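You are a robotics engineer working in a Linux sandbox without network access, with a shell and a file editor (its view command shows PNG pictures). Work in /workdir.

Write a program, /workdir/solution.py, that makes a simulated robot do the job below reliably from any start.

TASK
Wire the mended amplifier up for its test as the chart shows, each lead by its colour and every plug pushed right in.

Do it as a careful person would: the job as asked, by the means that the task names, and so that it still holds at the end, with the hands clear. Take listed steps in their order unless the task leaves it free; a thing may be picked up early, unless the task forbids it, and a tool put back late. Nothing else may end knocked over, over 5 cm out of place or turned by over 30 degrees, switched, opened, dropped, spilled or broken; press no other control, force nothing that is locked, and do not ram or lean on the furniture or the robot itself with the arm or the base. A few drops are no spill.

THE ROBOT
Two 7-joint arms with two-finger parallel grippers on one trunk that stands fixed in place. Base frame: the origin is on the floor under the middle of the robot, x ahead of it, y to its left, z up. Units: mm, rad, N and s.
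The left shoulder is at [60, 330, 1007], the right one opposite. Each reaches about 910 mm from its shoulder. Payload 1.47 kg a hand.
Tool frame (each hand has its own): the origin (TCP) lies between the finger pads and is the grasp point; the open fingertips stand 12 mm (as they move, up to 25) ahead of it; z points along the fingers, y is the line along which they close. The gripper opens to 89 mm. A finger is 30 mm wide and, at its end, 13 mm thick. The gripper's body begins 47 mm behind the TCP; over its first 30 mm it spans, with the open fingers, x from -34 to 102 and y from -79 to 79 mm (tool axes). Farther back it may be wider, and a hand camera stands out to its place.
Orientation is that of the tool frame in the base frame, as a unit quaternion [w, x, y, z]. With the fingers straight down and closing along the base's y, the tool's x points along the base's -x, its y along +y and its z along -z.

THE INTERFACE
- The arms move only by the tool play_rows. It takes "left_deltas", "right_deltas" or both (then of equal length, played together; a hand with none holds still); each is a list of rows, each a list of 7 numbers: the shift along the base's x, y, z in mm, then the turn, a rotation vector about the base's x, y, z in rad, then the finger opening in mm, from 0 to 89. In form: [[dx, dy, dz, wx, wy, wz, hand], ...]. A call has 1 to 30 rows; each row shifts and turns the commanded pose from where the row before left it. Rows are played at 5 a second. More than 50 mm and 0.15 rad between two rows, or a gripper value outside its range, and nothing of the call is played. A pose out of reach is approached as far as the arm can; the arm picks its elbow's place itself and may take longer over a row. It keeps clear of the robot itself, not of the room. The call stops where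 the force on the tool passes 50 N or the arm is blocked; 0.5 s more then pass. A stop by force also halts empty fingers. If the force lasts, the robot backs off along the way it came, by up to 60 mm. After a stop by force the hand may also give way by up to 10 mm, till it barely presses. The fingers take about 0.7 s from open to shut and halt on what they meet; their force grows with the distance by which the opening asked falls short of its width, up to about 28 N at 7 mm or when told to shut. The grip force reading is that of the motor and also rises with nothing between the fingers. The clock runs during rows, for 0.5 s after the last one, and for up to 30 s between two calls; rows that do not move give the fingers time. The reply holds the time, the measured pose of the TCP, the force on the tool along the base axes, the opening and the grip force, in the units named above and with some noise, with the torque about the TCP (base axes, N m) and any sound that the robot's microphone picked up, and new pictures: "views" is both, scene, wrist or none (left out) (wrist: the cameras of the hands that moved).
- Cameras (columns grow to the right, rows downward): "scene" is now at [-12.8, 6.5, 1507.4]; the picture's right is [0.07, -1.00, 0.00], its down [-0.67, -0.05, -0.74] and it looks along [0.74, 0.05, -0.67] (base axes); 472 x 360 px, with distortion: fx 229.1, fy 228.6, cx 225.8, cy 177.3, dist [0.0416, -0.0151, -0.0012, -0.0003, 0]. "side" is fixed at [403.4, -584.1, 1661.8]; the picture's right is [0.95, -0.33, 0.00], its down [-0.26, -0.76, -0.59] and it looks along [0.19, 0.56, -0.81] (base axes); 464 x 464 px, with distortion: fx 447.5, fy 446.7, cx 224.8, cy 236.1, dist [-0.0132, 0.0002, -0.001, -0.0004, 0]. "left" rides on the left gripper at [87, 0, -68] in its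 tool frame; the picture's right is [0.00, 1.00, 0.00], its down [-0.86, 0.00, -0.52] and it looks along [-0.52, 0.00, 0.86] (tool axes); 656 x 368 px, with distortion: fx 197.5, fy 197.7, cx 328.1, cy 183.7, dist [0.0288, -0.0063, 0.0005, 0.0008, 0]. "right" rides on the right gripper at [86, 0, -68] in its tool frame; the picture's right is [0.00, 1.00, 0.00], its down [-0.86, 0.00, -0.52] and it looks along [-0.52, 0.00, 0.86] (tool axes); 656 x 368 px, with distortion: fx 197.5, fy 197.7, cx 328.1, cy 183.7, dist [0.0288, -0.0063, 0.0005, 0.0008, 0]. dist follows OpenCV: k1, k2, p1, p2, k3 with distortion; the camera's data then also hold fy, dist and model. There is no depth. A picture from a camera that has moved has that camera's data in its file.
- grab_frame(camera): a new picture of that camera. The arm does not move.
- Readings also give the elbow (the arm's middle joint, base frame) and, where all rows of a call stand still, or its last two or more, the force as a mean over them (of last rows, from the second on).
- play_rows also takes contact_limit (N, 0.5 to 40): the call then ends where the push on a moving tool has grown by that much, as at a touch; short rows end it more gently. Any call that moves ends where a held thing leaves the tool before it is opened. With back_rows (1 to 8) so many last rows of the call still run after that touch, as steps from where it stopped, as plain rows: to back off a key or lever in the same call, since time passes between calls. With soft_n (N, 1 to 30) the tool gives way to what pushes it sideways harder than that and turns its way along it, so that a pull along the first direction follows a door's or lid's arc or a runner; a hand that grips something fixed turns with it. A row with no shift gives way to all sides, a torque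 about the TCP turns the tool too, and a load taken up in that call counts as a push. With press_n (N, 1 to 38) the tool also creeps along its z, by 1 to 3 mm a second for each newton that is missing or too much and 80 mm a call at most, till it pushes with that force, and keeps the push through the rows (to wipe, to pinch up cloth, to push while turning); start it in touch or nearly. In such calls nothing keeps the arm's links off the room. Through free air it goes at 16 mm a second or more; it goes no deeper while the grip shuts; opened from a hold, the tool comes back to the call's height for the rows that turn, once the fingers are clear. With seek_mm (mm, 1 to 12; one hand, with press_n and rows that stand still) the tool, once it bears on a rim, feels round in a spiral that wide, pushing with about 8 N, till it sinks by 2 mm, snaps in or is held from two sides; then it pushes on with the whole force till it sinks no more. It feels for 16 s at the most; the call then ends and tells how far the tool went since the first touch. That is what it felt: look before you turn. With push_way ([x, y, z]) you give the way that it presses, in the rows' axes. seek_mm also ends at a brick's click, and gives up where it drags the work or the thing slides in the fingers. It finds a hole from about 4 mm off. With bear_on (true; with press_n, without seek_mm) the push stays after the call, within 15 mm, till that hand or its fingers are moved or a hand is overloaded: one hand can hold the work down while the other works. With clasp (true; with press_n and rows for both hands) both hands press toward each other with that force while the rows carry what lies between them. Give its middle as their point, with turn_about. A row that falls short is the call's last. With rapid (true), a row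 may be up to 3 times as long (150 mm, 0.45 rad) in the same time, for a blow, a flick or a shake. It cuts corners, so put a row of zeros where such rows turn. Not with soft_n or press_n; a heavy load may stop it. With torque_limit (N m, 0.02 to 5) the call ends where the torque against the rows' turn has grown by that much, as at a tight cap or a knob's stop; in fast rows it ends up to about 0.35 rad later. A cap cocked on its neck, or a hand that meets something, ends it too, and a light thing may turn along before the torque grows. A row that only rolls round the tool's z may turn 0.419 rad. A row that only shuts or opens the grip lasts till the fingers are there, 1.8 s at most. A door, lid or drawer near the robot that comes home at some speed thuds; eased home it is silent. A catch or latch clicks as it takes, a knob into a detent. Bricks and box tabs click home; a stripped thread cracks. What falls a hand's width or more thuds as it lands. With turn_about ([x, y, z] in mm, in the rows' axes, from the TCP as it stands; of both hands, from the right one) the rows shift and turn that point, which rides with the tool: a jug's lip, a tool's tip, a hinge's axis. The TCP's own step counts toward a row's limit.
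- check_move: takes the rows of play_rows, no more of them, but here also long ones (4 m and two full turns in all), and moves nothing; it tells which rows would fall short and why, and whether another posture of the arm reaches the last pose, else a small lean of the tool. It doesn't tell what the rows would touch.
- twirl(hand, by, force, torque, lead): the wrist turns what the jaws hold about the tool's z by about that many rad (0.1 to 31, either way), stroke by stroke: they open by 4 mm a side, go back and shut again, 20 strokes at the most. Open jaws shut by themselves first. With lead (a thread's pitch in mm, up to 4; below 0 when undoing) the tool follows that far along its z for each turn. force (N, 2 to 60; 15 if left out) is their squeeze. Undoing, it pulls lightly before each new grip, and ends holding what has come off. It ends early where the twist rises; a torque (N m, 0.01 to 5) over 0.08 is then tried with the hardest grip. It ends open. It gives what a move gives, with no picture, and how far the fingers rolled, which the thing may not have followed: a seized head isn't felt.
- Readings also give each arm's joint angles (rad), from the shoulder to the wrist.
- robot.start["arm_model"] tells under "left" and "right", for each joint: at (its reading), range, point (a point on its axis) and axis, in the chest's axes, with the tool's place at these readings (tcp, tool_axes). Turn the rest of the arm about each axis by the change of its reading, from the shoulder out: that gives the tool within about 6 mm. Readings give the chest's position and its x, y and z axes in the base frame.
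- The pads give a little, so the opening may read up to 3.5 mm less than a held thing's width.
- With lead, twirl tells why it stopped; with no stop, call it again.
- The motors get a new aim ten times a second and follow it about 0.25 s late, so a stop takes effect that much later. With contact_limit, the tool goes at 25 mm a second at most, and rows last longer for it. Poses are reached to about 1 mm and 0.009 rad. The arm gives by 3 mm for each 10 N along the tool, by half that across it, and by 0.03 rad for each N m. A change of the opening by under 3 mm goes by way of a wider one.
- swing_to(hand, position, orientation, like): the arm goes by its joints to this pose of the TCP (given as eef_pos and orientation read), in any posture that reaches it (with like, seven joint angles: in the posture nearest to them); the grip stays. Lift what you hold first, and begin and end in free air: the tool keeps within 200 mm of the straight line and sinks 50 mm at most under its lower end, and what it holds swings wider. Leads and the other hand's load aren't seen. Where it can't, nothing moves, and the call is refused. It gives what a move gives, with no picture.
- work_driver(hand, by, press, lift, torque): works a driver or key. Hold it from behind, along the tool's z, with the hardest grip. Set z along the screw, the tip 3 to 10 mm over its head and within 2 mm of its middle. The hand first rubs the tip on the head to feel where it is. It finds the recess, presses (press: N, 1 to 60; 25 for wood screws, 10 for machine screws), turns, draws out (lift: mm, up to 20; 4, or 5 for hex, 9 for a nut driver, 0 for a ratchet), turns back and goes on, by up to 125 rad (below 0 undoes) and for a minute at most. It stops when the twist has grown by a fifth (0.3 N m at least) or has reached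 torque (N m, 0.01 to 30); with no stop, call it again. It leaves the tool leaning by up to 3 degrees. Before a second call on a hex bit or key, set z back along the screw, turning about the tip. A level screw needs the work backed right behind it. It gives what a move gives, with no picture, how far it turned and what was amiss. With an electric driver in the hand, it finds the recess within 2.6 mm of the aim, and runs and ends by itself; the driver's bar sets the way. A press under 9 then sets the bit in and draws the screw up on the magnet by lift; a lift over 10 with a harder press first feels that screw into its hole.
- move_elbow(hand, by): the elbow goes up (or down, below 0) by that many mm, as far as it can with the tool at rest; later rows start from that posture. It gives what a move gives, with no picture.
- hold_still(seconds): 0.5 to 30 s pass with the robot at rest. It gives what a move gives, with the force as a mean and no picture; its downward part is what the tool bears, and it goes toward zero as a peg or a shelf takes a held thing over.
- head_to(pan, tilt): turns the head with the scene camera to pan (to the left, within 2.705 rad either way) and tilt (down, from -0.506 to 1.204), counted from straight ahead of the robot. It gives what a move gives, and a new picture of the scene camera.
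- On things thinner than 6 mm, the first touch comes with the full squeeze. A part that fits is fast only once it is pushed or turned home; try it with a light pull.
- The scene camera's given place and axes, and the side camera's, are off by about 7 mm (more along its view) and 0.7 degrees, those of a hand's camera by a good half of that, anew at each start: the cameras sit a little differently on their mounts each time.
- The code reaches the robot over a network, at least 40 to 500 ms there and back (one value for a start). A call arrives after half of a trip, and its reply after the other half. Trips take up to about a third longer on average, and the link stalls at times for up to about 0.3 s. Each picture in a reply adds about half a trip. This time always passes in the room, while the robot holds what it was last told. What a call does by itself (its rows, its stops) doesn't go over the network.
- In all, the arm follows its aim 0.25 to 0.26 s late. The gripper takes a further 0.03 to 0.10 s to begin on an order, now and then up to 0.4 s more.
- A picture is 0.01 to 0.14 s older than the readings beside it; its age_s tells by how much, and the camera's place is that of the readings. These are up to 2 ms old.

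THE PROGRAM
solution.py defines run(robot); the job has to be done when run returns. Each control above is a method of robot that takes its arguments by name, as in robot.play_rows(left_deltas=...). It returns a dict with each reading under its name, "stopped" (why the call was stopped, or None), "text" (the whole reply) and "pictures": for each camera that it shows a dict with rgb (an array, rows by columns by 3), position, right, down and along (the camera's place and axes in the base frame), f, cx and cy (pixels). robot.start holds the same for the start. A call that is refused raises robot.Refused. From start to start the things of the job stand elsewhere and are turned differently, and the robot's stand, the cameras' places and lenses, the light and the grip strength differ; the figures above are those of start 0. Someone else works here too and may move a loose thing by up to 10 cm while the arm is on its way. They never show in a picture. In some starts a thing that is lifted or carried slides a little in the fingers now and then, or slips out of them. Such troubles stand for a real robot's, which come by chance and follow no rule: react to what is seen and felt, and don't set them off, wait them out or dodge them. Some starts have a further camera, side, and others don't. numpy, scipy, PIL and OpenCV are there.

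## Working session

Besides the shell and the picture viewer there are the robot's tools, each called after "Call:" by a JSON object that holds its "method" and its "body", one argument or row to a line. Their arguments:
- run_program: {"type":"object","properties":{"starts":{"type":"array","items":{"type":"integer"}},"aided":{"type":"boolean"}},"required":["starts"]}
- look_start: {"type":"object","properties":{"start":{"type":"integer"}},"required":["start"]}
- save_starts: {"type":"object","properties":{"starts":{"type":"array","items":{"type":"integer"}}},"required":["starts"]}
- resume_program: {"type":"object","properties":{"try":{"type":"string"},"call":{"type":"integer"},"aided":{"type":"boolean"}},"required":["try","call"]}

Start 0 reads:
time_s: 0.0
left_eef_pos: [413.3, 208.0, 1031.4]
left_orientation: [0.0, 0.001, 1.0, 0.0]
left_force: [0.2, 0.4, -0.1]
left_wrist_torque: [0.02, 0.03, -0.01]
left_grip_width: 88.9
left_grasp_force: 0.1
left_joint angles: [0.665, -0.372, -0.283, 2.21, -0.106, 1.292, -2.712]
left_elbow: [23.6, 380.6, 1300.1]
right_eef_pos: [414.1, -207.2, 1043.3]
right_orientation: [0.001, 0.001, 1.0, 0.0]
right_force: [-0.1, -0.1, -0.3]
right_wrist_torque: [0.01, -0.01, 0.0]
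right_grip_width: 88.6
right_grasp_force: 0.0
right_joint angles: [1.396, -0.581, -0.826, 2.155, -0.421, 1.421, -2.412]
right_elbow: [72.3, -465.1, 1273.5]
chest position: [-0.2, 0.0, 1006.9]
chest axes: [[1.0, -0.0004, 0.0], [0.0004, 1.0, 0.0], [0.0, 0.0, 1.0]]
head pan, tilt: [0.072, 0.738]
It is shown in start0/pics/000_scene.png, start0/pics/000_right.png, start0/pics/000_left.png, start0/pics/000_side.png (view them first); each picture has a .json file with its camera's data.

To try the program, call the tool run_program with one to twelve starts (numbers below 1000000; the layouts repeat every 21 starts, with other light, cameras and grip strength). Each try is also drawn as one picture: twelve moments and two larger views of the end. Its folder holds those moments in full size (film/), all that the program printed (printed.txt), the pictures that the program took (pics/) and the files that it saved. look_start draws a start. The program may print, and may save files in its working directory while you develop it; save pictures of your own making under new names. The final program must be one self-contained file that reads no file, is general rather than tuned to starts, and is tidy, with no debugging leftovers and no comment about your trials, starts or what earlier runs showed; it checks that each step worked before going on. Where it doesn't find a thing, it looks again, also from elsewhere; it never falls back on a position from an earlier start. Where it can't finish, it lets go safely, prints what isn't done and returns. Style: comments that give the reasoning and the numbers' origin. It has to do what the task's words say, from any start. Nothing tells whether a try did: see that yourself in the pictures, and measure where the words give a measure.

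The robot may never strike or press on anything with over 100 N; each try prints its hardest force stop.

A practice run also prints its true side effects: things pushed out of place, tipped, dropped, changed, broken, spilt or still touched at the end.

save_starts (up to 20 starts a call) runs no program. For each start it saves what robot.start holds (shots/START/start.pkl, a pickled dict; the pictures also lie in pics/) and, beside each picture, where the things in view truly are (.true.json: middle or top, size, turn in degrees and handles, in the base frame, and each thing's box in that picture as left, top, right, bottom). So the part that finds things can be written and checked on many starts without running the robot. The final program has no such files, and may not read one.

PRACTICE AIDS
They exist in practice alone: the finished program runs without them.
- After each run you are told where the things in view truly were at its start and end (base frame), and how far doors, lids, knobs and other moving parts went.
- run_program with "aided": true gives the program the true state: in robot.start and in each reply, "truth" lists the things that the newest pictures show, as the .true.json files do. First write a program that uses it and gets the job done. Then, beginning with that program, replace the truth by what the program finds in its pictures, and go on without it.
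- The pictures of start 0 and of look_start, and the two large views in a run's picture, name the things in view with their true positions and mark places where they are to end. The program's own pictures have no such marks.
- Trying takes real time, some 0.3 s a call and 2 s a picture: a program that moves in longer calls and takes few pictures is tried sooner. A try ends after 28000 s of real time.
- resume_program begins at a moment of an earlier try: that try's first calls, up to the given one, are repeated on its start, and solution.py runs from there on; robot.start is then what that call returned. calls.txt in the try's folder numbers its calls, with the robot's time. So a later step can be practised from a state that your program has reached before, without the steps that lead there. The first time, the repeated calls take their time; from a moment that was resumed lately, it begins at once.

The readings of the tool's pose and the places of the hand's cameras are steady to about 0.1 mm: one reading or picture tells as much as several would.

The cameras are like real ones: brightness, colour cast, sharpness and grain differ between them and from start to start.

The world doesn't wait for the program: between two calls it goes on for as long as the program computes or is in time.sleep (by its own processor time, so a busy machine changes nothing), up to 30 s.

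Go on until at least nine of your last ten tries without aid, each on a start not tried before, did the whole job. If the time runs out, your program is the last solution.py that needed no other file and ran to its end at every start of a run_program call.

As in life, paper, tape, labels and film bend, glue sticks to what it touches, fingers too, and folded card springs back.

```bash
cd /workdir; ls -laR . | head -50; for f in start0/pics/*.json; do echo $f; cat $f; echo; done
```

```text
.:
total 16
drwxr-xr-x  4 agent agent 4096 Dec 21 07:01 .
drwxr-xr-x 22 root  root  4096 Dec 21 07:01 ..
drwxr-xr-x  2 agent agent 4096 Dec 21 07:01 pics
drwxr-xr-x  3 agent agent 4096 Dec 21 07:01 start0

./pics:
total 8
drwxr-xr-x 2 agent agent 4096 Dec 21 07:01 .
drwxr-xr-x 4 agent agent 4096 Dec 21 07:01 ..

./start0:
total 12
drwxr-xr-x 3 agent agent 4096 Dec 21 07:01 .
drwxr-xr-x 4 agent agent 4096 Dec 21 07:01 ..
drwxr-xr-x 2 agent agent 4096 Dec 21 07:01 pics

./start0/pics:
total 1128
drwxr-xr-x 2 agent agent   4096 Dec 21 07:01 .
drwxr-xr-x 3 agent agent   4096 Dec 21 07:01 ..
-rw-r--r-- 1 agent agent    271 Jan  1  1970 000_left.json
-rw-r--r-- 1 agent agent 307068 Jan  1  1970 000_left.png
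-rw-r--r-- 1 agent agent    271 Jan  1  1970 000_right.json
-rw-r--r-- 1 agent agent 298486 Jan  1  1970 000_right.png
-rw-r--r-- 1 agent agent    272 Jan  1  1970 000_scene.json
-rw-r--r-- 1 agent agent 211223 Jan  1  1970 000_scene.png
-rw-r--r-- 1 agent agent    276 Jan  1  1970 000_side.json
-rw-r--r-- 1 agent agent 309951 Jan  1  1970 000_side.png
start0/pics/000_left.json
{"position": [326.5, 207.7, 1099.4], "right": [0.0001, 1.0, 0.0005], "down": [0.8556, -0.0004, 0.5175], "along": [0.5175, 0.0004, -0.8556], "f": 197.5, "cx": 328.1, "cy": 183.7, "fy": 197.7, "dist": [0.0288, -0.0063, 0.0005, 0.0008, 0], "model": "radial", "age_s": 0.026}
start0/pics/000_right.json
{"position": [326.6, -207.4, 1110.2], "right": [0.0007, 1.0, -0.0], "down": [0.8553, -0.0006, 0.5182], "along": [0.5182, -0.0004, -0.8553], "f": 197.5, "cx": 328.1, "cy": 183.7, "fy": 197.7, "dist": [0.0288, -0.0063, 0.0005, 0.0008, 0], "model": "radial", "age_s": 0.041}
start0/pics/000_scene.json
{"position": [-12.8, 6.5, 1507.4], "right": [0.0714, -0.9975, 0.0], "down": [-0.6712, -0.048, -0.7397], "along": [0.7378, 0.0528, -0.673], "f": 229.1, "cx": 225.8, "cy": 177.3, "fy": 228.6, "dist": [0.0416, -0.0151, -0.0012, -0.0003, 0], "model": "radial", "age_s": 0.035}
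start0/pics/000_side.json
{"position": [403.4, -584.1, 1661.8], "right": [0.9451, -0.3268, 0.0], "down": [-0.2643, -0.7644, -0.5881], "along": [0.1922, 0.5558, -0.8088], "f": 447.5, "cx": 224.8, "cy": 236.1, "fy": 446.7, "dist": [-0.0132, 0.0002, -0.001, -0.0004, 0], "model": "radial", "age_s": 0.047}
```

View /workdir/start0/pics/000_scene.png

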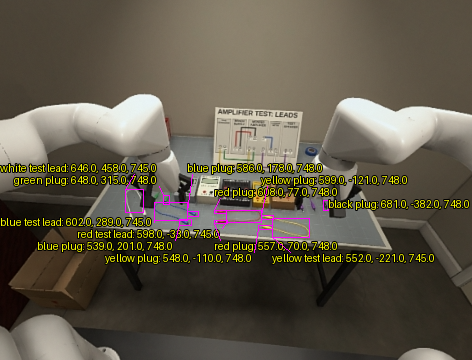

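View /workdir/start0/pics/000_right.png

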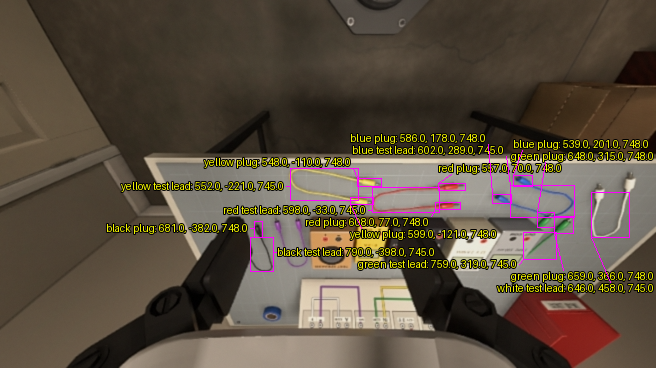

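View /workdir/start0/pics/000_left.png

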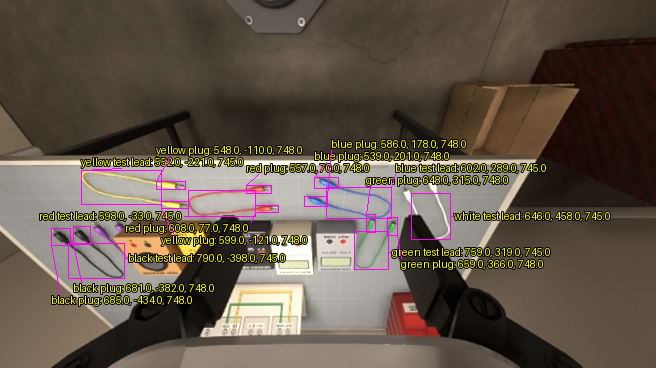

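View /workdir/start0/pics/000_side.png

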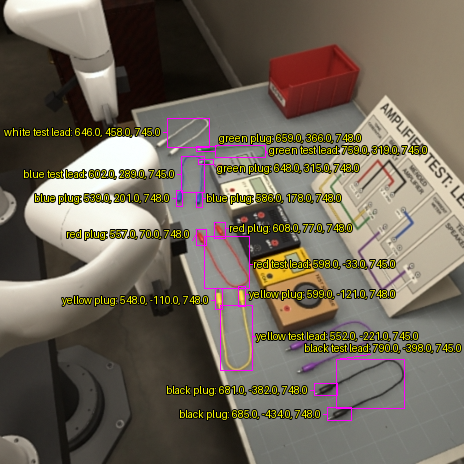

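Call:
{"method": "save_starts", "body": {
  "starts": [0,1,2,3,4,5,6,7,8,9,10,11,12,13,14,15,16,17,18,19]
}}

```text
shots/0: start.pkl, pics/000_scene.true.json, pics/000_right.true.json, pics/000_left.true.json, pics/000_side.true.json
shots/1: start.pkl, pics/000_scene.true.json, pics/000_right.true.json, pics/000_left.true.json, pics/000_side.true.json
shots/2: start.pkl, pics/000_scene.true.json, pics/000_right.true.json, pics/000_left.true.json, pics/000_side.true.json
shots/3: start.pkl, pics/000_scene.true.json, pics/000_right.true.json, pics/000_left.true.json, pics/000_side.true.json
shots/4: start.pkl, pics/000_scene.true.json, pics/000_right.true.json, pics/000_left.true.json, pics/000_side.true.json
shots/5: start.pkl, pics/000_scene.true.json, pics/000_right.true.json, pics/000_left.true.json, pics/000_side.true.json
shots/6: start.pkl, pics/000_scene.true.json, pics/000_right.true.json, pics/000_left.true.json, pics/000_side.true.json
shots/7: start.pkl, pics/000_scene.true.json, pics/000_right.true.json, pics/000_left.true.json, pics/000_side.true.json
shots/8: start.pkl, pics/000_scene.true.json, pics/000_right.true.json, pics/000_left.true.json, pics/000_side.true.json
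shots/9: start.pkl, pics/000_scene.true.json, pics/000_right.true.json, pics/000_left.true.json, pics/000_side.true.json
shots/10: start.pkl, pics/000_scene.true.json, pics/000_right.true.json, pics/000_left.true.json, pics/000_side.true.json
shots/11: start.pkl, pics/000_scene.true.json, pics/000_right.true.json, pics/000_left.true.json, pics/000_side.true.json
shots/12: start.pkl, pics/000_scene.true.json, pics/000_right.true.json, pics/000_left.true.json, pics/000_side.true.json
shots/13: start.pkl, pics/000_scene.true.json, pics/000_right.true.json, pics/000_left.true.json, pics/000_side.true.json
shots/14: start.pkl, pics/000_scene.true.json, pics/000_right.true.json, pics/000_left.true.json, pics/000_side.true.json
shots/15: start.pkl, pics/000_scene.true.json, pics/000_right.true.json, pics/000_left.true.json, pics/000_side.true.json
shots/16: start.pkl, pics/000_scene.true.json, pics/000_right.true.json, pics/000_left.true.json, pics/000_side.true.json
shots/17: start.pkl, pics/000_scene.true.json, pics/000_right.true.json, pics/000_left.true.json, pics/000_side.true.json
shots/18: start.pkl, pics/000_scene.true.json, pics/000_right.true.json, pics/000_left.true.json, pics/000_side.true.json
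shots/19: start.pkl, pics/000_scene.true.json, pics/000_right.true.json, pics/000_left.true.json, pics/000_side.true.json
```

```bash
cd /workdir; ls shots shots/0 shots/0/*; nproc; free -g; python3 -c "import cv2, scipy, numpy, sys; print(cv2.__version__, scipy.__version__, numpy.__version__, sys.version)"; pip list 2>/dev/null; fc-list | head
```

```text
shots/0/start.pkl

shots:
0
1
10
11
12
13
14
15
16
17
18
19
2
3
4
5
6
7
8
9

shots/0:
pics
start.pkl

shots/0/pics:
000_left.json
000_left.png
000_left.true.json
000_right.json
000_right.png
000_right.true.json
000_scene.json
000_scene.png
000_scene.true.json
000_side.json
000_side.png
000_side.true.json
2
               total        used        free      shared  buff/cache   available
Mem:               3           0           3           0           0           3
Swap:              0           0           0
4.12.0 1.16.1 2.3.5 3.13.15 (main, Aug  5 2026, 12:25:43) [GCC 15.3.0]bash: fc-list: command not found
```

```bash
cd /workdir; cat shots/0/pics/000_side.true.json; echo; python3 -c "
import pickle
s=pickle.load(open('shots/0/start.pkl','rb'))
for k,v in s.items():
    if k=='pictures':
        for c,p in v.items(): print(c,{a:(b if a!='rgb' else b.shape) for a,b in p.items()})
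    else: print(k,repr(v))
"
```

```text
{"time_s": 0.0, "things": [{"name": "red test lead", "centre": [598.0, -33.0, 745.0], "corners": [[591.0, -95.0, 744.0], [627.0, -89.0, 744.0], [613.0, 48.0, 748.0], [561.0, 40.0, 748.0]], "top_z": 748.0, "box": [204, 236, 249, 288]}, {"name": "red plug", "centre": [608.0, 77.0, 748.0], "size": [11.0, 11.0, 42.0], "yaw": -172.0, "tilt": 90, "foot_top_z": [742.0, 753.0], "box": [214, 222, 225, 238]}, {"name": "red plug", "centre": [557.0, 70.0, 748.0], "size": [11.0, 11.0, 42.0], "yaw": -172.0, "tilt": 90, "foot_top_z": [742.0, 753.0], "box": [196, 229, 206, 245]}, {"name": "black test lead", "centre": [790.0, -398.0, 745.0], "corners": [[715.0, -431.0, 748.0], [852.0, -409.0, 744.0], [852.0, -375.0, 744.0], [710.0, -380.0, 748.0]], "top_z": 748.0, "box": [336, 359, 404, 408]}, {"name": "black plug", "centre": [681.0, -382.0, 748.0], "size": [11.0, 11.0, 42.0], "yaw": -85.0, "tilt": 90, "foot_top_z": [742.0, 753.0], "box": [314, 383, 337, 395]}, {"name": "black plug", "centre": [685.0, -434.0, 748.0], "size": [11.0, 11.0, 42.0], "yaw": -85.0, "tilt": 90, "foot_top_z": [742.0, 753.0], "box": [327, 407, 351, 420]}, {"name": "yellow test lead", "centre": [552.0, -221.0, 745.0], "corners": [[558.0, -280.0, 744.0], [593.0, -150.0, 748.0], [542.0, -140.0, 748.0], [522.0, -279.0, 744.0]], "top_z": 748.0, "box": [220, 305, 252, 370]}, {"name": "yellow plug", "centre": [599.0, -121.0, 748.0], "size": [11.0, 11.0, 42.0], "yaw": 168.0, "tilt": 90, "foot_top_z": [742.0, 753.0], "box": [238, 286, 245, 306]}, {"name": "yellow plug", "centre": [548.0, -110.0, 748.0], "size": [11.0, 11.0, 42.0], "yaw": 168.0, "tilt": 90, "foot_top_z": [742.0, 753.0], "box": [215, 288, 222, 309]}, {"name": "green test lead", "centre": [759.0, 319.0, 745.0], "corners":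 [[815.0, 291.0, 744.0], [824.0, 323.0, 744.0], [688.0, 360.0, 748.0], [678.0, 309.0, 748.0]], "top_z": 748.0, "box": [215, 145, 265, 157]}, {"name": "green plug", "centre": [659.0, 366.0, 748.0], "size": [11.0, 11.0, 42.0], "yaw": -102.0, "tilt": 90, "foot_top_z": [742.0, 753.0], "box": [196, 146, 215, 151]}, {"name": "green plug", "centre": [648.0, 315.0, 748.0], "size": [11.0, 11.0, 42.0], "yaw": -102.0, "tilt": 90, "foot_top_z": [742.0, 753.0], "box": [198, 159, 213, 164]}, {"name": "blue test lead", "centre": [602.0, 289.0, 745.0], "corners": [[599.0, 205.0, 748.0], [637.0, 340.0, 744.0], [604.0, 352.0, 744.0], [553.0, 228.0, 748.0]], "top_z": 748.0, "box": [181, 156, 204, 192]}, {"name": "blue plug", "centre": [539.0, 201.0, 748.0], "size": [11.0, 11.0, 42.0], "yaw": -26.0, "tilt": 90, "foot_top_z": [742.0, 753.0], "box": [176, 190, 182, 206]}, {"name": "blue plug", "centre": [586.0, 178.0, 748.0], "size": [11.0, 11.0, 42.0], "yaw": -26.0, "tilt": 90, "foot_top_z": [742.0, 753.0], "box": [196, 192, 202, 207]}, {"name": "white test lead", "centre": [646.0, 458.0, 745.0], "corners": [[593.0, 396.0, 748.0], [706.0, 475.0, 744.0], [691.0, 506.0, 744.0], [566.0, 440.0, 748.0]], "top_z": 748.0, "box": [167, 118, 209, 147]}]}
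stopped None
text 'time_s: 0.0\nleft_eef_pos: [413.3, 208.0, 1031.4]\nleft_orientation: [0.0, 0.001, 1.0, 0.0]\nleft_force: [0.2, 0.4, -0.1]\nleft_wrist_torque: [0.02, 0.03, -0.01]\nleft_grip_width: 88.9\nleft_grasp_force: 0.1\nleft_joint angles: [0.665, -0.372, -0.283, 2.21, -0.106, 1.292, -2.712]\nleft_elbow: [23.6, 380.6, 1300.1]\nright_eef_pos: [414.1, -207.2, 1043.3]\nright_orientation: [0.001, 0.001, 1.0, 0.0]\nright_force: [-0.1, -0.1, -0.3]\nright_wrist_torque: [0.01, -0.01, 0.0]\nright_grip_width: 88.6\nright_grasp_force: 0.0\nright_joint angles: [1.396, -0.581, -0.826, 2.155, -0.421, 1.421, -2.412]\nright_elbow: [72.3, -465.1, 1273.5]\nchest position: [-0.2, 0.0, 1006.9]\nchest axes: [[1.0, -0.0004, 0.0], [0.0004, 1.0, 0.0], [0.0, 0.0, 1.0]]\nhead pan, tilt: [0.072, 0.738]'
time_s 0.0
left_eef_pos [413.3, 208.0, 1031.4]
left_orientation [0.0, 0.001, 1.0, 0.0]
left_force [0.2, 0.4, -0.1]
left_wrist_torque [0.02, 0.03, -0.01]
left_grip_width 88.9
left_grasp_force 0.1
left_joint angles [0.665, -0.372, -0.283, 2.21, -0.106, 1.292, -2.712]
left_elbow [23.6, 380.6, 1300.1]
right_eef_pos [414.1, -207.2, 1043.3]
right_orientation [0.001, 0.001, 1.0, 0.0]
right_force [-0.1, -0.1, -0.3]
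right_wrist_torque [0.01, -0.01, 0.0]
right_grip_width 88.6
right_grasp_force 0.0
right_joint angles [1.396, -0.581, -0.826, 2.155, -0.421, 1.421, -2.412]
right_elbow [72.3, -465.1, 1273.5]
chest position [-0.2, 0.0, 1006.9]
chest axes [[1.0, -0.0004, 0.0], [0.0004, 1.0, 0.0], [0.0, 0.0, 1.0]]
head pan, tilt [0.072, 0.738]
scene {'position': array([ -12.8,    6.5, 1507.4]), 'right': array([ 0.0714, -0.9975,  0.    ]), 'down': array([-0.6712, -0.048 , -0.7397]), 'along': array([ 0.7378,  0.0528, -0.673 ]), 'f': 229.1, 'cx': 225.8, 'cy': 177.3, 'fy': 228.6, 'dist': array([ 0.0416, -0.0151, -0.0012, -0.0003,  0.    ]), 'model': 'radial', 'age_s': 0.035, 'rgb': (360, 472, 3)}
right {'position': array([ 326.6, -207.4, 1110.2]), 'right': array([ 7.e-04,  1.e+00, -0.e+00]), 'down': array([ 8.553e-01, -6.000e-04,  5.182e-01]), 'along': array([ 5.182e-01, -4.000e-04, -8.553e-01]), 'f': 197.5, 'cx': 328.1, 'cy': 183.7, 'fy': 197.7, 'dist': array([ 0.0288, -0.0063,  0.0005,  0.0008,  0.    ]), 'model': 'radial', 'age_s': 0.041, 'rgb': (368, 656, 3)}
left {'position': array([ 326.5,  207.7, 1099.4]), 'right': array([1.e-04, 1.e+00, 5.e-04]), 'down': array([ 8.556e-01, -4.000e-04,  5.175e-01]), 'along': array([ 5.175e-01,  4.000e-04, -8.556e-01]), 'f': 197.5, 'cx': 328.1, 'cy': 183.7, 'fy': 197.7, 'dist': array([ 0.0288, -0.0063,  0.0005,  0.0008,  0.    ]), 'model': 'radial', 'age_s': 0.026, 'rgb': (368, 656, 3)}
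side {'position': array([ 403.4, -584.1, 1661.8]), 'right': array([ 0.9451, -0.3268,  0.    ]), 'down': array([-0.2643, -0.7644, -0.5881]), 'along': array([ 0.1922,  0.5558, -0.8088]), 'f': 447.5, 'cx': 224.8, 'cy': 236.1, 'fy': 446.7, 'dist': array([-0.0132,  0.0002, -0.001 , -0.0004,  0.    ]), 'model': 'radial', 'age_s': 0.047, 'rgb': (464, 464, 3)}
arm_model {'left': {'at': [0.66462, -0.37228, -0.28292, 2.20941, -0.10577, 1.29224, -2.71277], 'range': [[-3.05433, 3.05433], [-2.02458, 2.05949], [-3.05433, 3.05433], [-0.05236, 3.15905], [-3.05433, 3.05433], [-1.65806, 3.10669], [-3.05433, 3.05433]], 'point': [[60.0, 330.0, 0.0], [60.0, 330.0, 0.0], [-23.9, 395.7, 272.9], [22.1, 378.3, 291.3], [344.2, 239.8, 271.2], [344.2, 239.8, 271.2], [413.3, 208.2, 174.2]], 'axis': [[0.0, 0.0, -1.0], [0.6168, 0.7871, 0.0], [0.2863, -0.2243, -0.9315], [0.3876, 0.9162, -0.1015], [-0.8742, 0.4003, 0.2749], [0.4163, 0.9092, 0.0], [0.0, 0.0, 1.0]], 'slides': [False, False, False, False, False, False, False], 'tcp': [413.3, 208.2, 24.4], 'tool_axes': [[-1.0, 0.0005, 0.0], [0.0005, 1.0, 0.0], [0.0, 0.0, -1.0]]}, 'right': {'at': [1.39609, -0.58154, -0.82537, 2.15478, -0.4215, 1.42, -2.41292], 'range': [[-3.05433, 3.05433], [-2.02458, 2.05949], [-3.05433, 3.05433], [-0.05236, 3.15905], [-3.05433, 3.05433], [-1.65806, 3.10669], [-3.05433, 3.05433]], 'point': [[60.0, -330.0, 0.0], [60.0, -330.0, 0.0], [32.0, -488.5, 244.8], [75.2, -465.9, 264.4], [357.1, -257.3, 283.0], [357.1, -257.3, 283.0], [413.9, -206.8, 186.0]], 'axis': [[0.0, 0.0, 1.0], [-0.9848, 0.1737, 0.0], [-0.0955, -0.541, 0.8356], [-0.5614, 0.7225, 0.4037], [0.7384, 0.6575, -0.1499], [-0.6651, 0.7468, -0.0009], [0.0009, -0.0004, -1.0]], 'slides': [False, False, False, False, False, False, False], 'tcp': [414.0, -206.9, 36.2], 'tool_axes':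 [[-1.0, 0.0011, -0.0009], [0.0011, 1.0, -0.0004], [0.0009, -0.0004, -1.0]]}}
```

```bash
cd /workdir; mkdir -p v; python3 -c "
import cv2, numpy as np
ims=[]
for s in range(20):
    im=cv2.imread(f'shots/{s}/pics/000_side.png')
    print(s, None if im is None else im.shape, cv2.imread(f'shots/{s}/pics/000_scene.png').shape, cv2.imread(f'shots/{s}/pics/000_left.png').shape)
im=cv2.imread('shots/0/pics/000_side.png')
cv2.imwrite('v/a.png',cv2.resize(im,None,fx=3,fy=3,interpolation=cv2.INTER_CUBIC))
im=cv2.imread('shots/0/pics/000_scene.png')[90:260,100:400]
cv2.imwrite('v/b.png',cv2.resize(im,None,fx=5,fy=5,interpolation=cv2.INTER_CUBIC))
"
```

```text
0 (464, 464, 3) (360, 472, 3) (368, 656, 3)
1 (464, 464, 3) (360, 472, 3) (368, 656, 3)
2 (464, 464, 3) (360, 472, 3) (368, 656, 3)
3 (464, 464, 3) (360, 472, 3) (368, 656, 3)
4 (464, 464, 3) (360, 472, 3) (368, 656, 3)
5 (464, 464, 3) (360, 472, 3) (368, 656, 3)
6 (464, 464, 3) (360, 472, 3) (368, 656, 3)
7 (464, 464, 3) (360, 472, 3) (368, 656, 3)
8 (464, 464, 3) (360, 472, 3) (368, 656, 3)
9 (464, 464, 3) (360, 472, 3) (368, 656, 3)
10 (464, 464, 3) (360, 472, 3) (368, 656, 3)
11 (464, 464, 3) (360, 472, 3) (368, 656, 3)
12 (464, 464, 3) (360, 472, 3) (368, 656, 3)
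13 (464, 464, 3) (360, 472, 3) (368, 656, 3)
14 (464, 464, 3) (360, 472, 3) (368, 656, 3)
15 (464, 464, 3) (360, 472, 3) (368, 656, 3)
16 (464, 464, 3) (360, 472, 3) (368, 656, 3)
17 (464, 464, 3) (360, 472, 3) (368, 656, 3)
18 (464, 464, 3) (360, 472, 3) (368, 656, 3)
19 (464, 464, 3) (360, 472, 3) (368, 656, 3)
```

View /workdir/v/a.png

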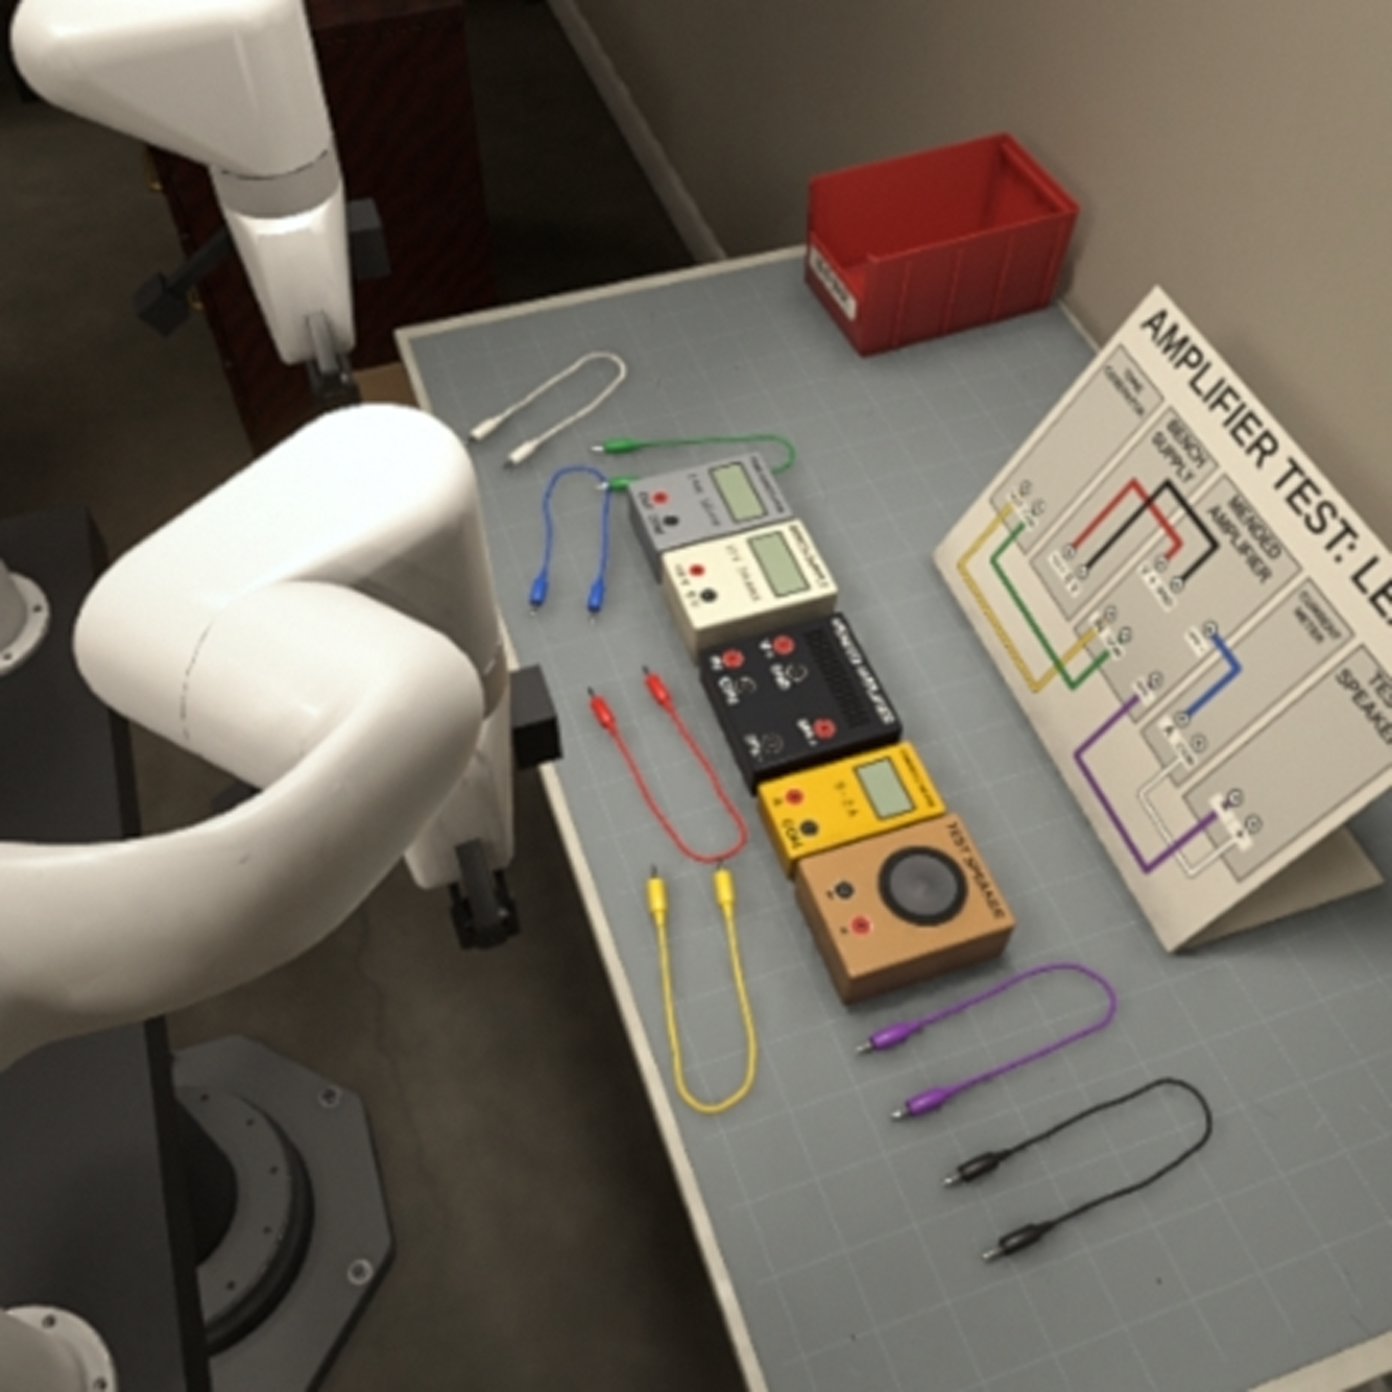

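View /workdir/v/b.png

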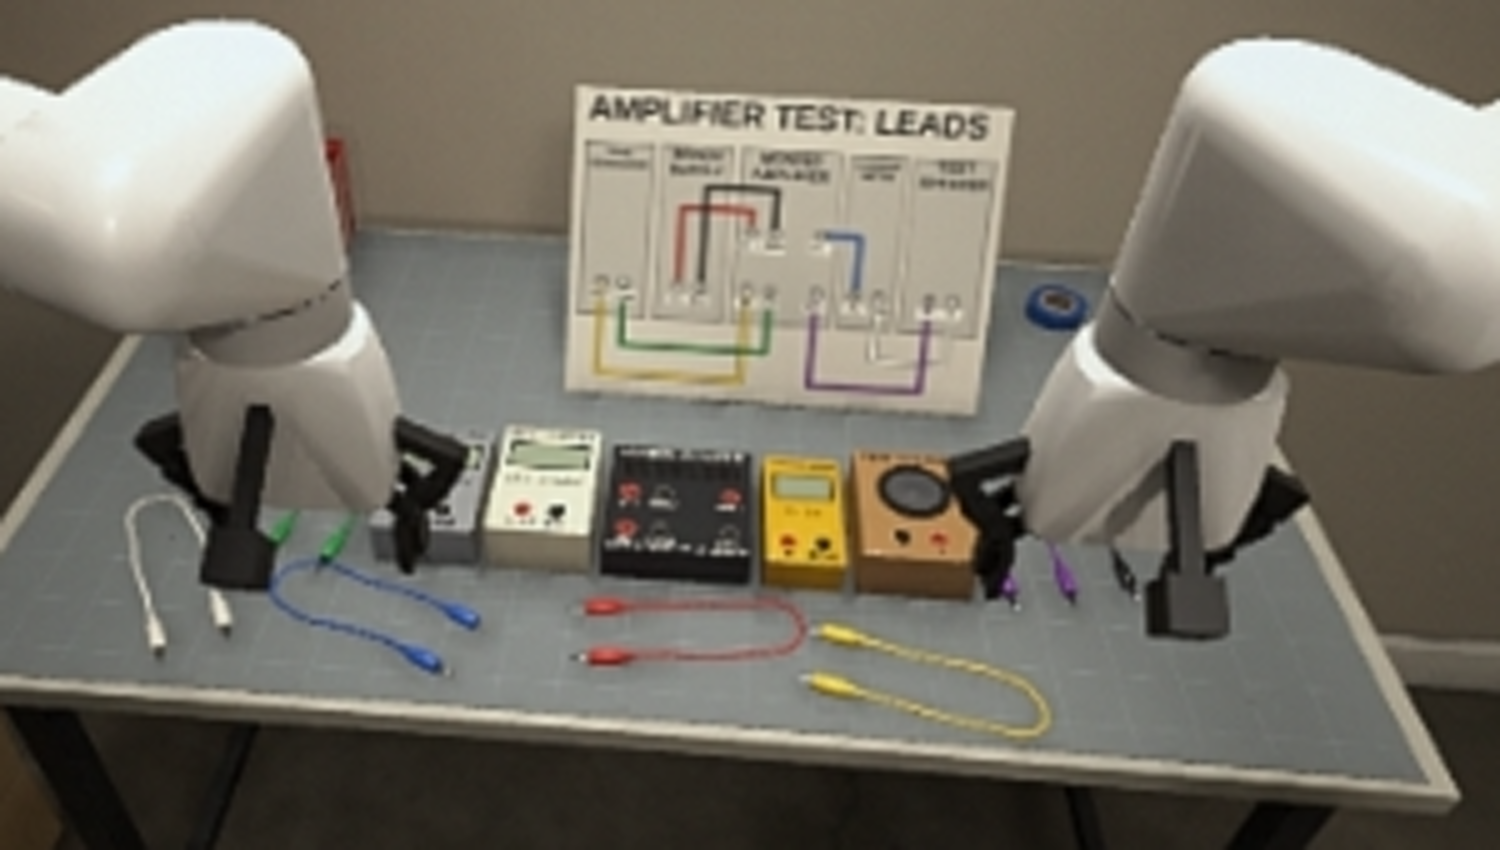

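```bash
cd /workdir; python3 -c "
import cv2, numpy as np
for k in range(4):
    ims=[]
    for s in range(1+k*5,min(20,1+k*5+5)):
        pass
for k in range(4):
    ims=[]
    for s in range(k*6,k*6+6):
        if s>19: im=np.zeros((360,472,3),np.uint8)
        else: im=cv2.imread(f'shots/{s}/pics/000_scene.png')
        im=cv2.resize(im[70:280,80:400],None,fx=3,fy=3,interpolation=cv2.INTER_CUBIC)
        cv2.putText(im,str(s),(10,30),0,1,(0,255,255),2)
        ims.append(im)
    cv2.imwrite(f'v/m{k}.png',np.vstack([np.hstack(ims[i:i+2]) for i in (0,2,4)]))
"
python3 - <<'E'
import json,glob
names={}
for s in range(20):
    seen={}
    for f in glob.glob(f'/workdir/shots/{s}/pics/*.true.json'):
        for t in json.load(open(f))['things']:
            seen[(t['name'],tuple(t['centre']))]=t
    for k in seen: names[k[0]]=names.get(k[0],0)+1
    print(s,[(k[0],[int(x) for x in k[1]],v.get('yaw')) for k,v in sorted(seen.items()) if 'plug' in k[0]][::2])
print(names)
E
```

```text
0 [('black plug', [681, -382, 748], -85.0), ('blue plug', [539, 201, 748], -26.0), ('green plug', [648, 315, 748], -102.0), ('red plug', [557, 70, 748], -172.0), ('yellow plug', [548, -110, 748], 168.0)]
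1 [('black plug', [557, -393, 748], -68.0), ('blue plug', [547, 206, 748], 32.0), ('green plug', [676, 367, 748], -79.0), ('red plug', [553, -10, 748], 142.0), ('yellow plug', [556, -153, 748], -160.0)]
2 [('black plug', [646, -463, 748], -125.0), ('blue plug', [548, 122, 748], -6.0), ('green plug', [649, 301, 748], -91.0), ('red plug', [551, 25, 748], 167.0), ('yellow plug', [559, -182, 748], 179.0)]
3 [('black plug', [638, -334, 748], -72.0), ('blue plug', [525, 179, 748], 14.0), ('green plug', [648, 403, 748], -80.0), ('red plug', [556, 60, 748], -143.0), ('yellow plug', [543, -66, 748], 148.0)]
4 [('black plug', [638, -328, 748], -113.0), ('blue plug', [529, 291, 748], -3.0), ('green plug', [695, 457, 748], -83.0), ('red plug', [533, 187, 748], 165.0), ('yellow plug', [529, 112, 748], 177.0)]
5 [('black plug', [537, -408, 748], -105.0), ('blue plug', [540, 195, 748], 15.0), ('green plug', [741, 321, 748], -101.0), ('red plug', [541, 30, 748], -168.0), ('yellow plug', [555, -154, 748], 146.0)]
6 [('black plug', [676, -466, 748], -109.0), ('blue plug', [537, 175, 748], 15.0), ('green plug', [746, 365, 748], -60.0), ('red plug', [562, 47, 748], -176.0), ('yellow plug', [568, -160, 748], 176.0)]
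7 [('black plug', [557, -365, 748], -101.0), ('blue plug', [564, 127, 748], 34.0), ('green plug', [636, 313, 748], -101.0), ('red plug', [535, 5, 748], 172.0), ('yellow plug', [532, -132, 748], -171.0)]
8 [('black plug', [604, -454, 748], -95.0), ('blue plug', [542, 230, 748], -11.0), ('green plug', [712, 375, 748], -61.0), ('red plug', [565, -23, 748], 176.0), ('yellow plug', [558, -100, 748], 176.0)]
9 [('black plug', [611, -393, 748], -61.0), ('blue plug', [570, 183, 748], -6.0), ('green plug', [652, 353, 748], -76.0), ('red plug', [529, 54, 748], 163.0), ('yellow plug', [542, -149, 748], -158.0)]
10 [('black plug', [616, -381, 748], -68.0), ('blue plug', [547, 216, 748], 22.0), ('green plug', [663, 323, 748], -95.0), ('red plug', [546, 32, 748], 176.0), ('yellow plug', [538, -136, 748], 168.0)]
11 [('black plug', [674, -459, 748], -95.0), ('blue plug', [561, 126, 748], -16.0), ('green plug', [654, 327, 748], -111.0), ('red plug', [530, 33, 748], 175.0), ('yellow plug', [534, -140, 748], 157.0)]
12 [('black plug', [559, -297, 748], -65.0), ('blue plug', [564, 222, 748], 20.0), ('green plug', [685, 360, 748], -91.0), ('red plug', [558, 51, 748], -172.0), ('yellow plug', [523, -104, 748], -176.0)]
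13 [('black plug', [669, -457, 748], -99.0), ('blue plug', [537, 173, 748], 1.0), ('green plug', [747, 325, 748], -105.0), ('red plug', [532, 53, 748], -159.0), ('yellow plug', [574, -132, 748], 148.0)]
14 [('black plug', [565, -337, 748], -74.0), ('blue plug', [550, 179, 748], 16.0), ('green plug', [693, 382, 748], -84.0), ('red plug', [540, 47, 748], -150.0), ('yellow plug', [543, -148, 748], 166.0)]
15 [('black plug', [561, -404, 748], -94.0), ('blue plug', [530, 230, 748], 1.0), ('green plug', [657, 372, 748], -100.0), ('red plug', [542, 143, 748], 163.0), ('yellow plug', [556, -106, 748], -166.0)]
16 [('black plug', [581, -350, 748], -58.0), ('blue plug', [561, 217, 748], 26.0), ('green plug', [709, 331, 748], -94.0), ('red plug', [551, 82, 748], 180.0), ('yellow plug', [554, -134, 748], -169.0)]
17 [('black plug', [596, -444, 748], -105.0), ('blue plug', [567, 145, 748], -13.0), ('green plug', [661, 307, 748], -90.0), ('red plug', [541, -22, 748], -178.0), ('yellow plug', [539, -152, 748], 151.0)]
18 [('black plug', [544, -319, 748], -81.0), ('blue plug', [565, 193, 748], -20.0), ('green plug', [664, 375, 748], -77.0), ('red plug', [544, 63, 748], 167.0), ('yellow plug', [561, -188, 748], 164.0)]
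19 [('black plug', [618, -477, 748], -126.0), ('blue plug', [534, 225, 748], -13.0), ('green plug', [746, 374, 748], -79.0), ('red plug', [550, 18, 748], -147.0), ('yellow plug', [547, -111, 748], 174.0)]
{'red test lead': 20, 'red plug': 40, 'black test lead': 20, 'black plug': 40, 'yellow test lead': 20, 'yellow plug': 40, 'green test lead': 20, 'green plug': 40, 'blue test lead': 20, 'blue plug': 40, 'white test lead': 20}
```

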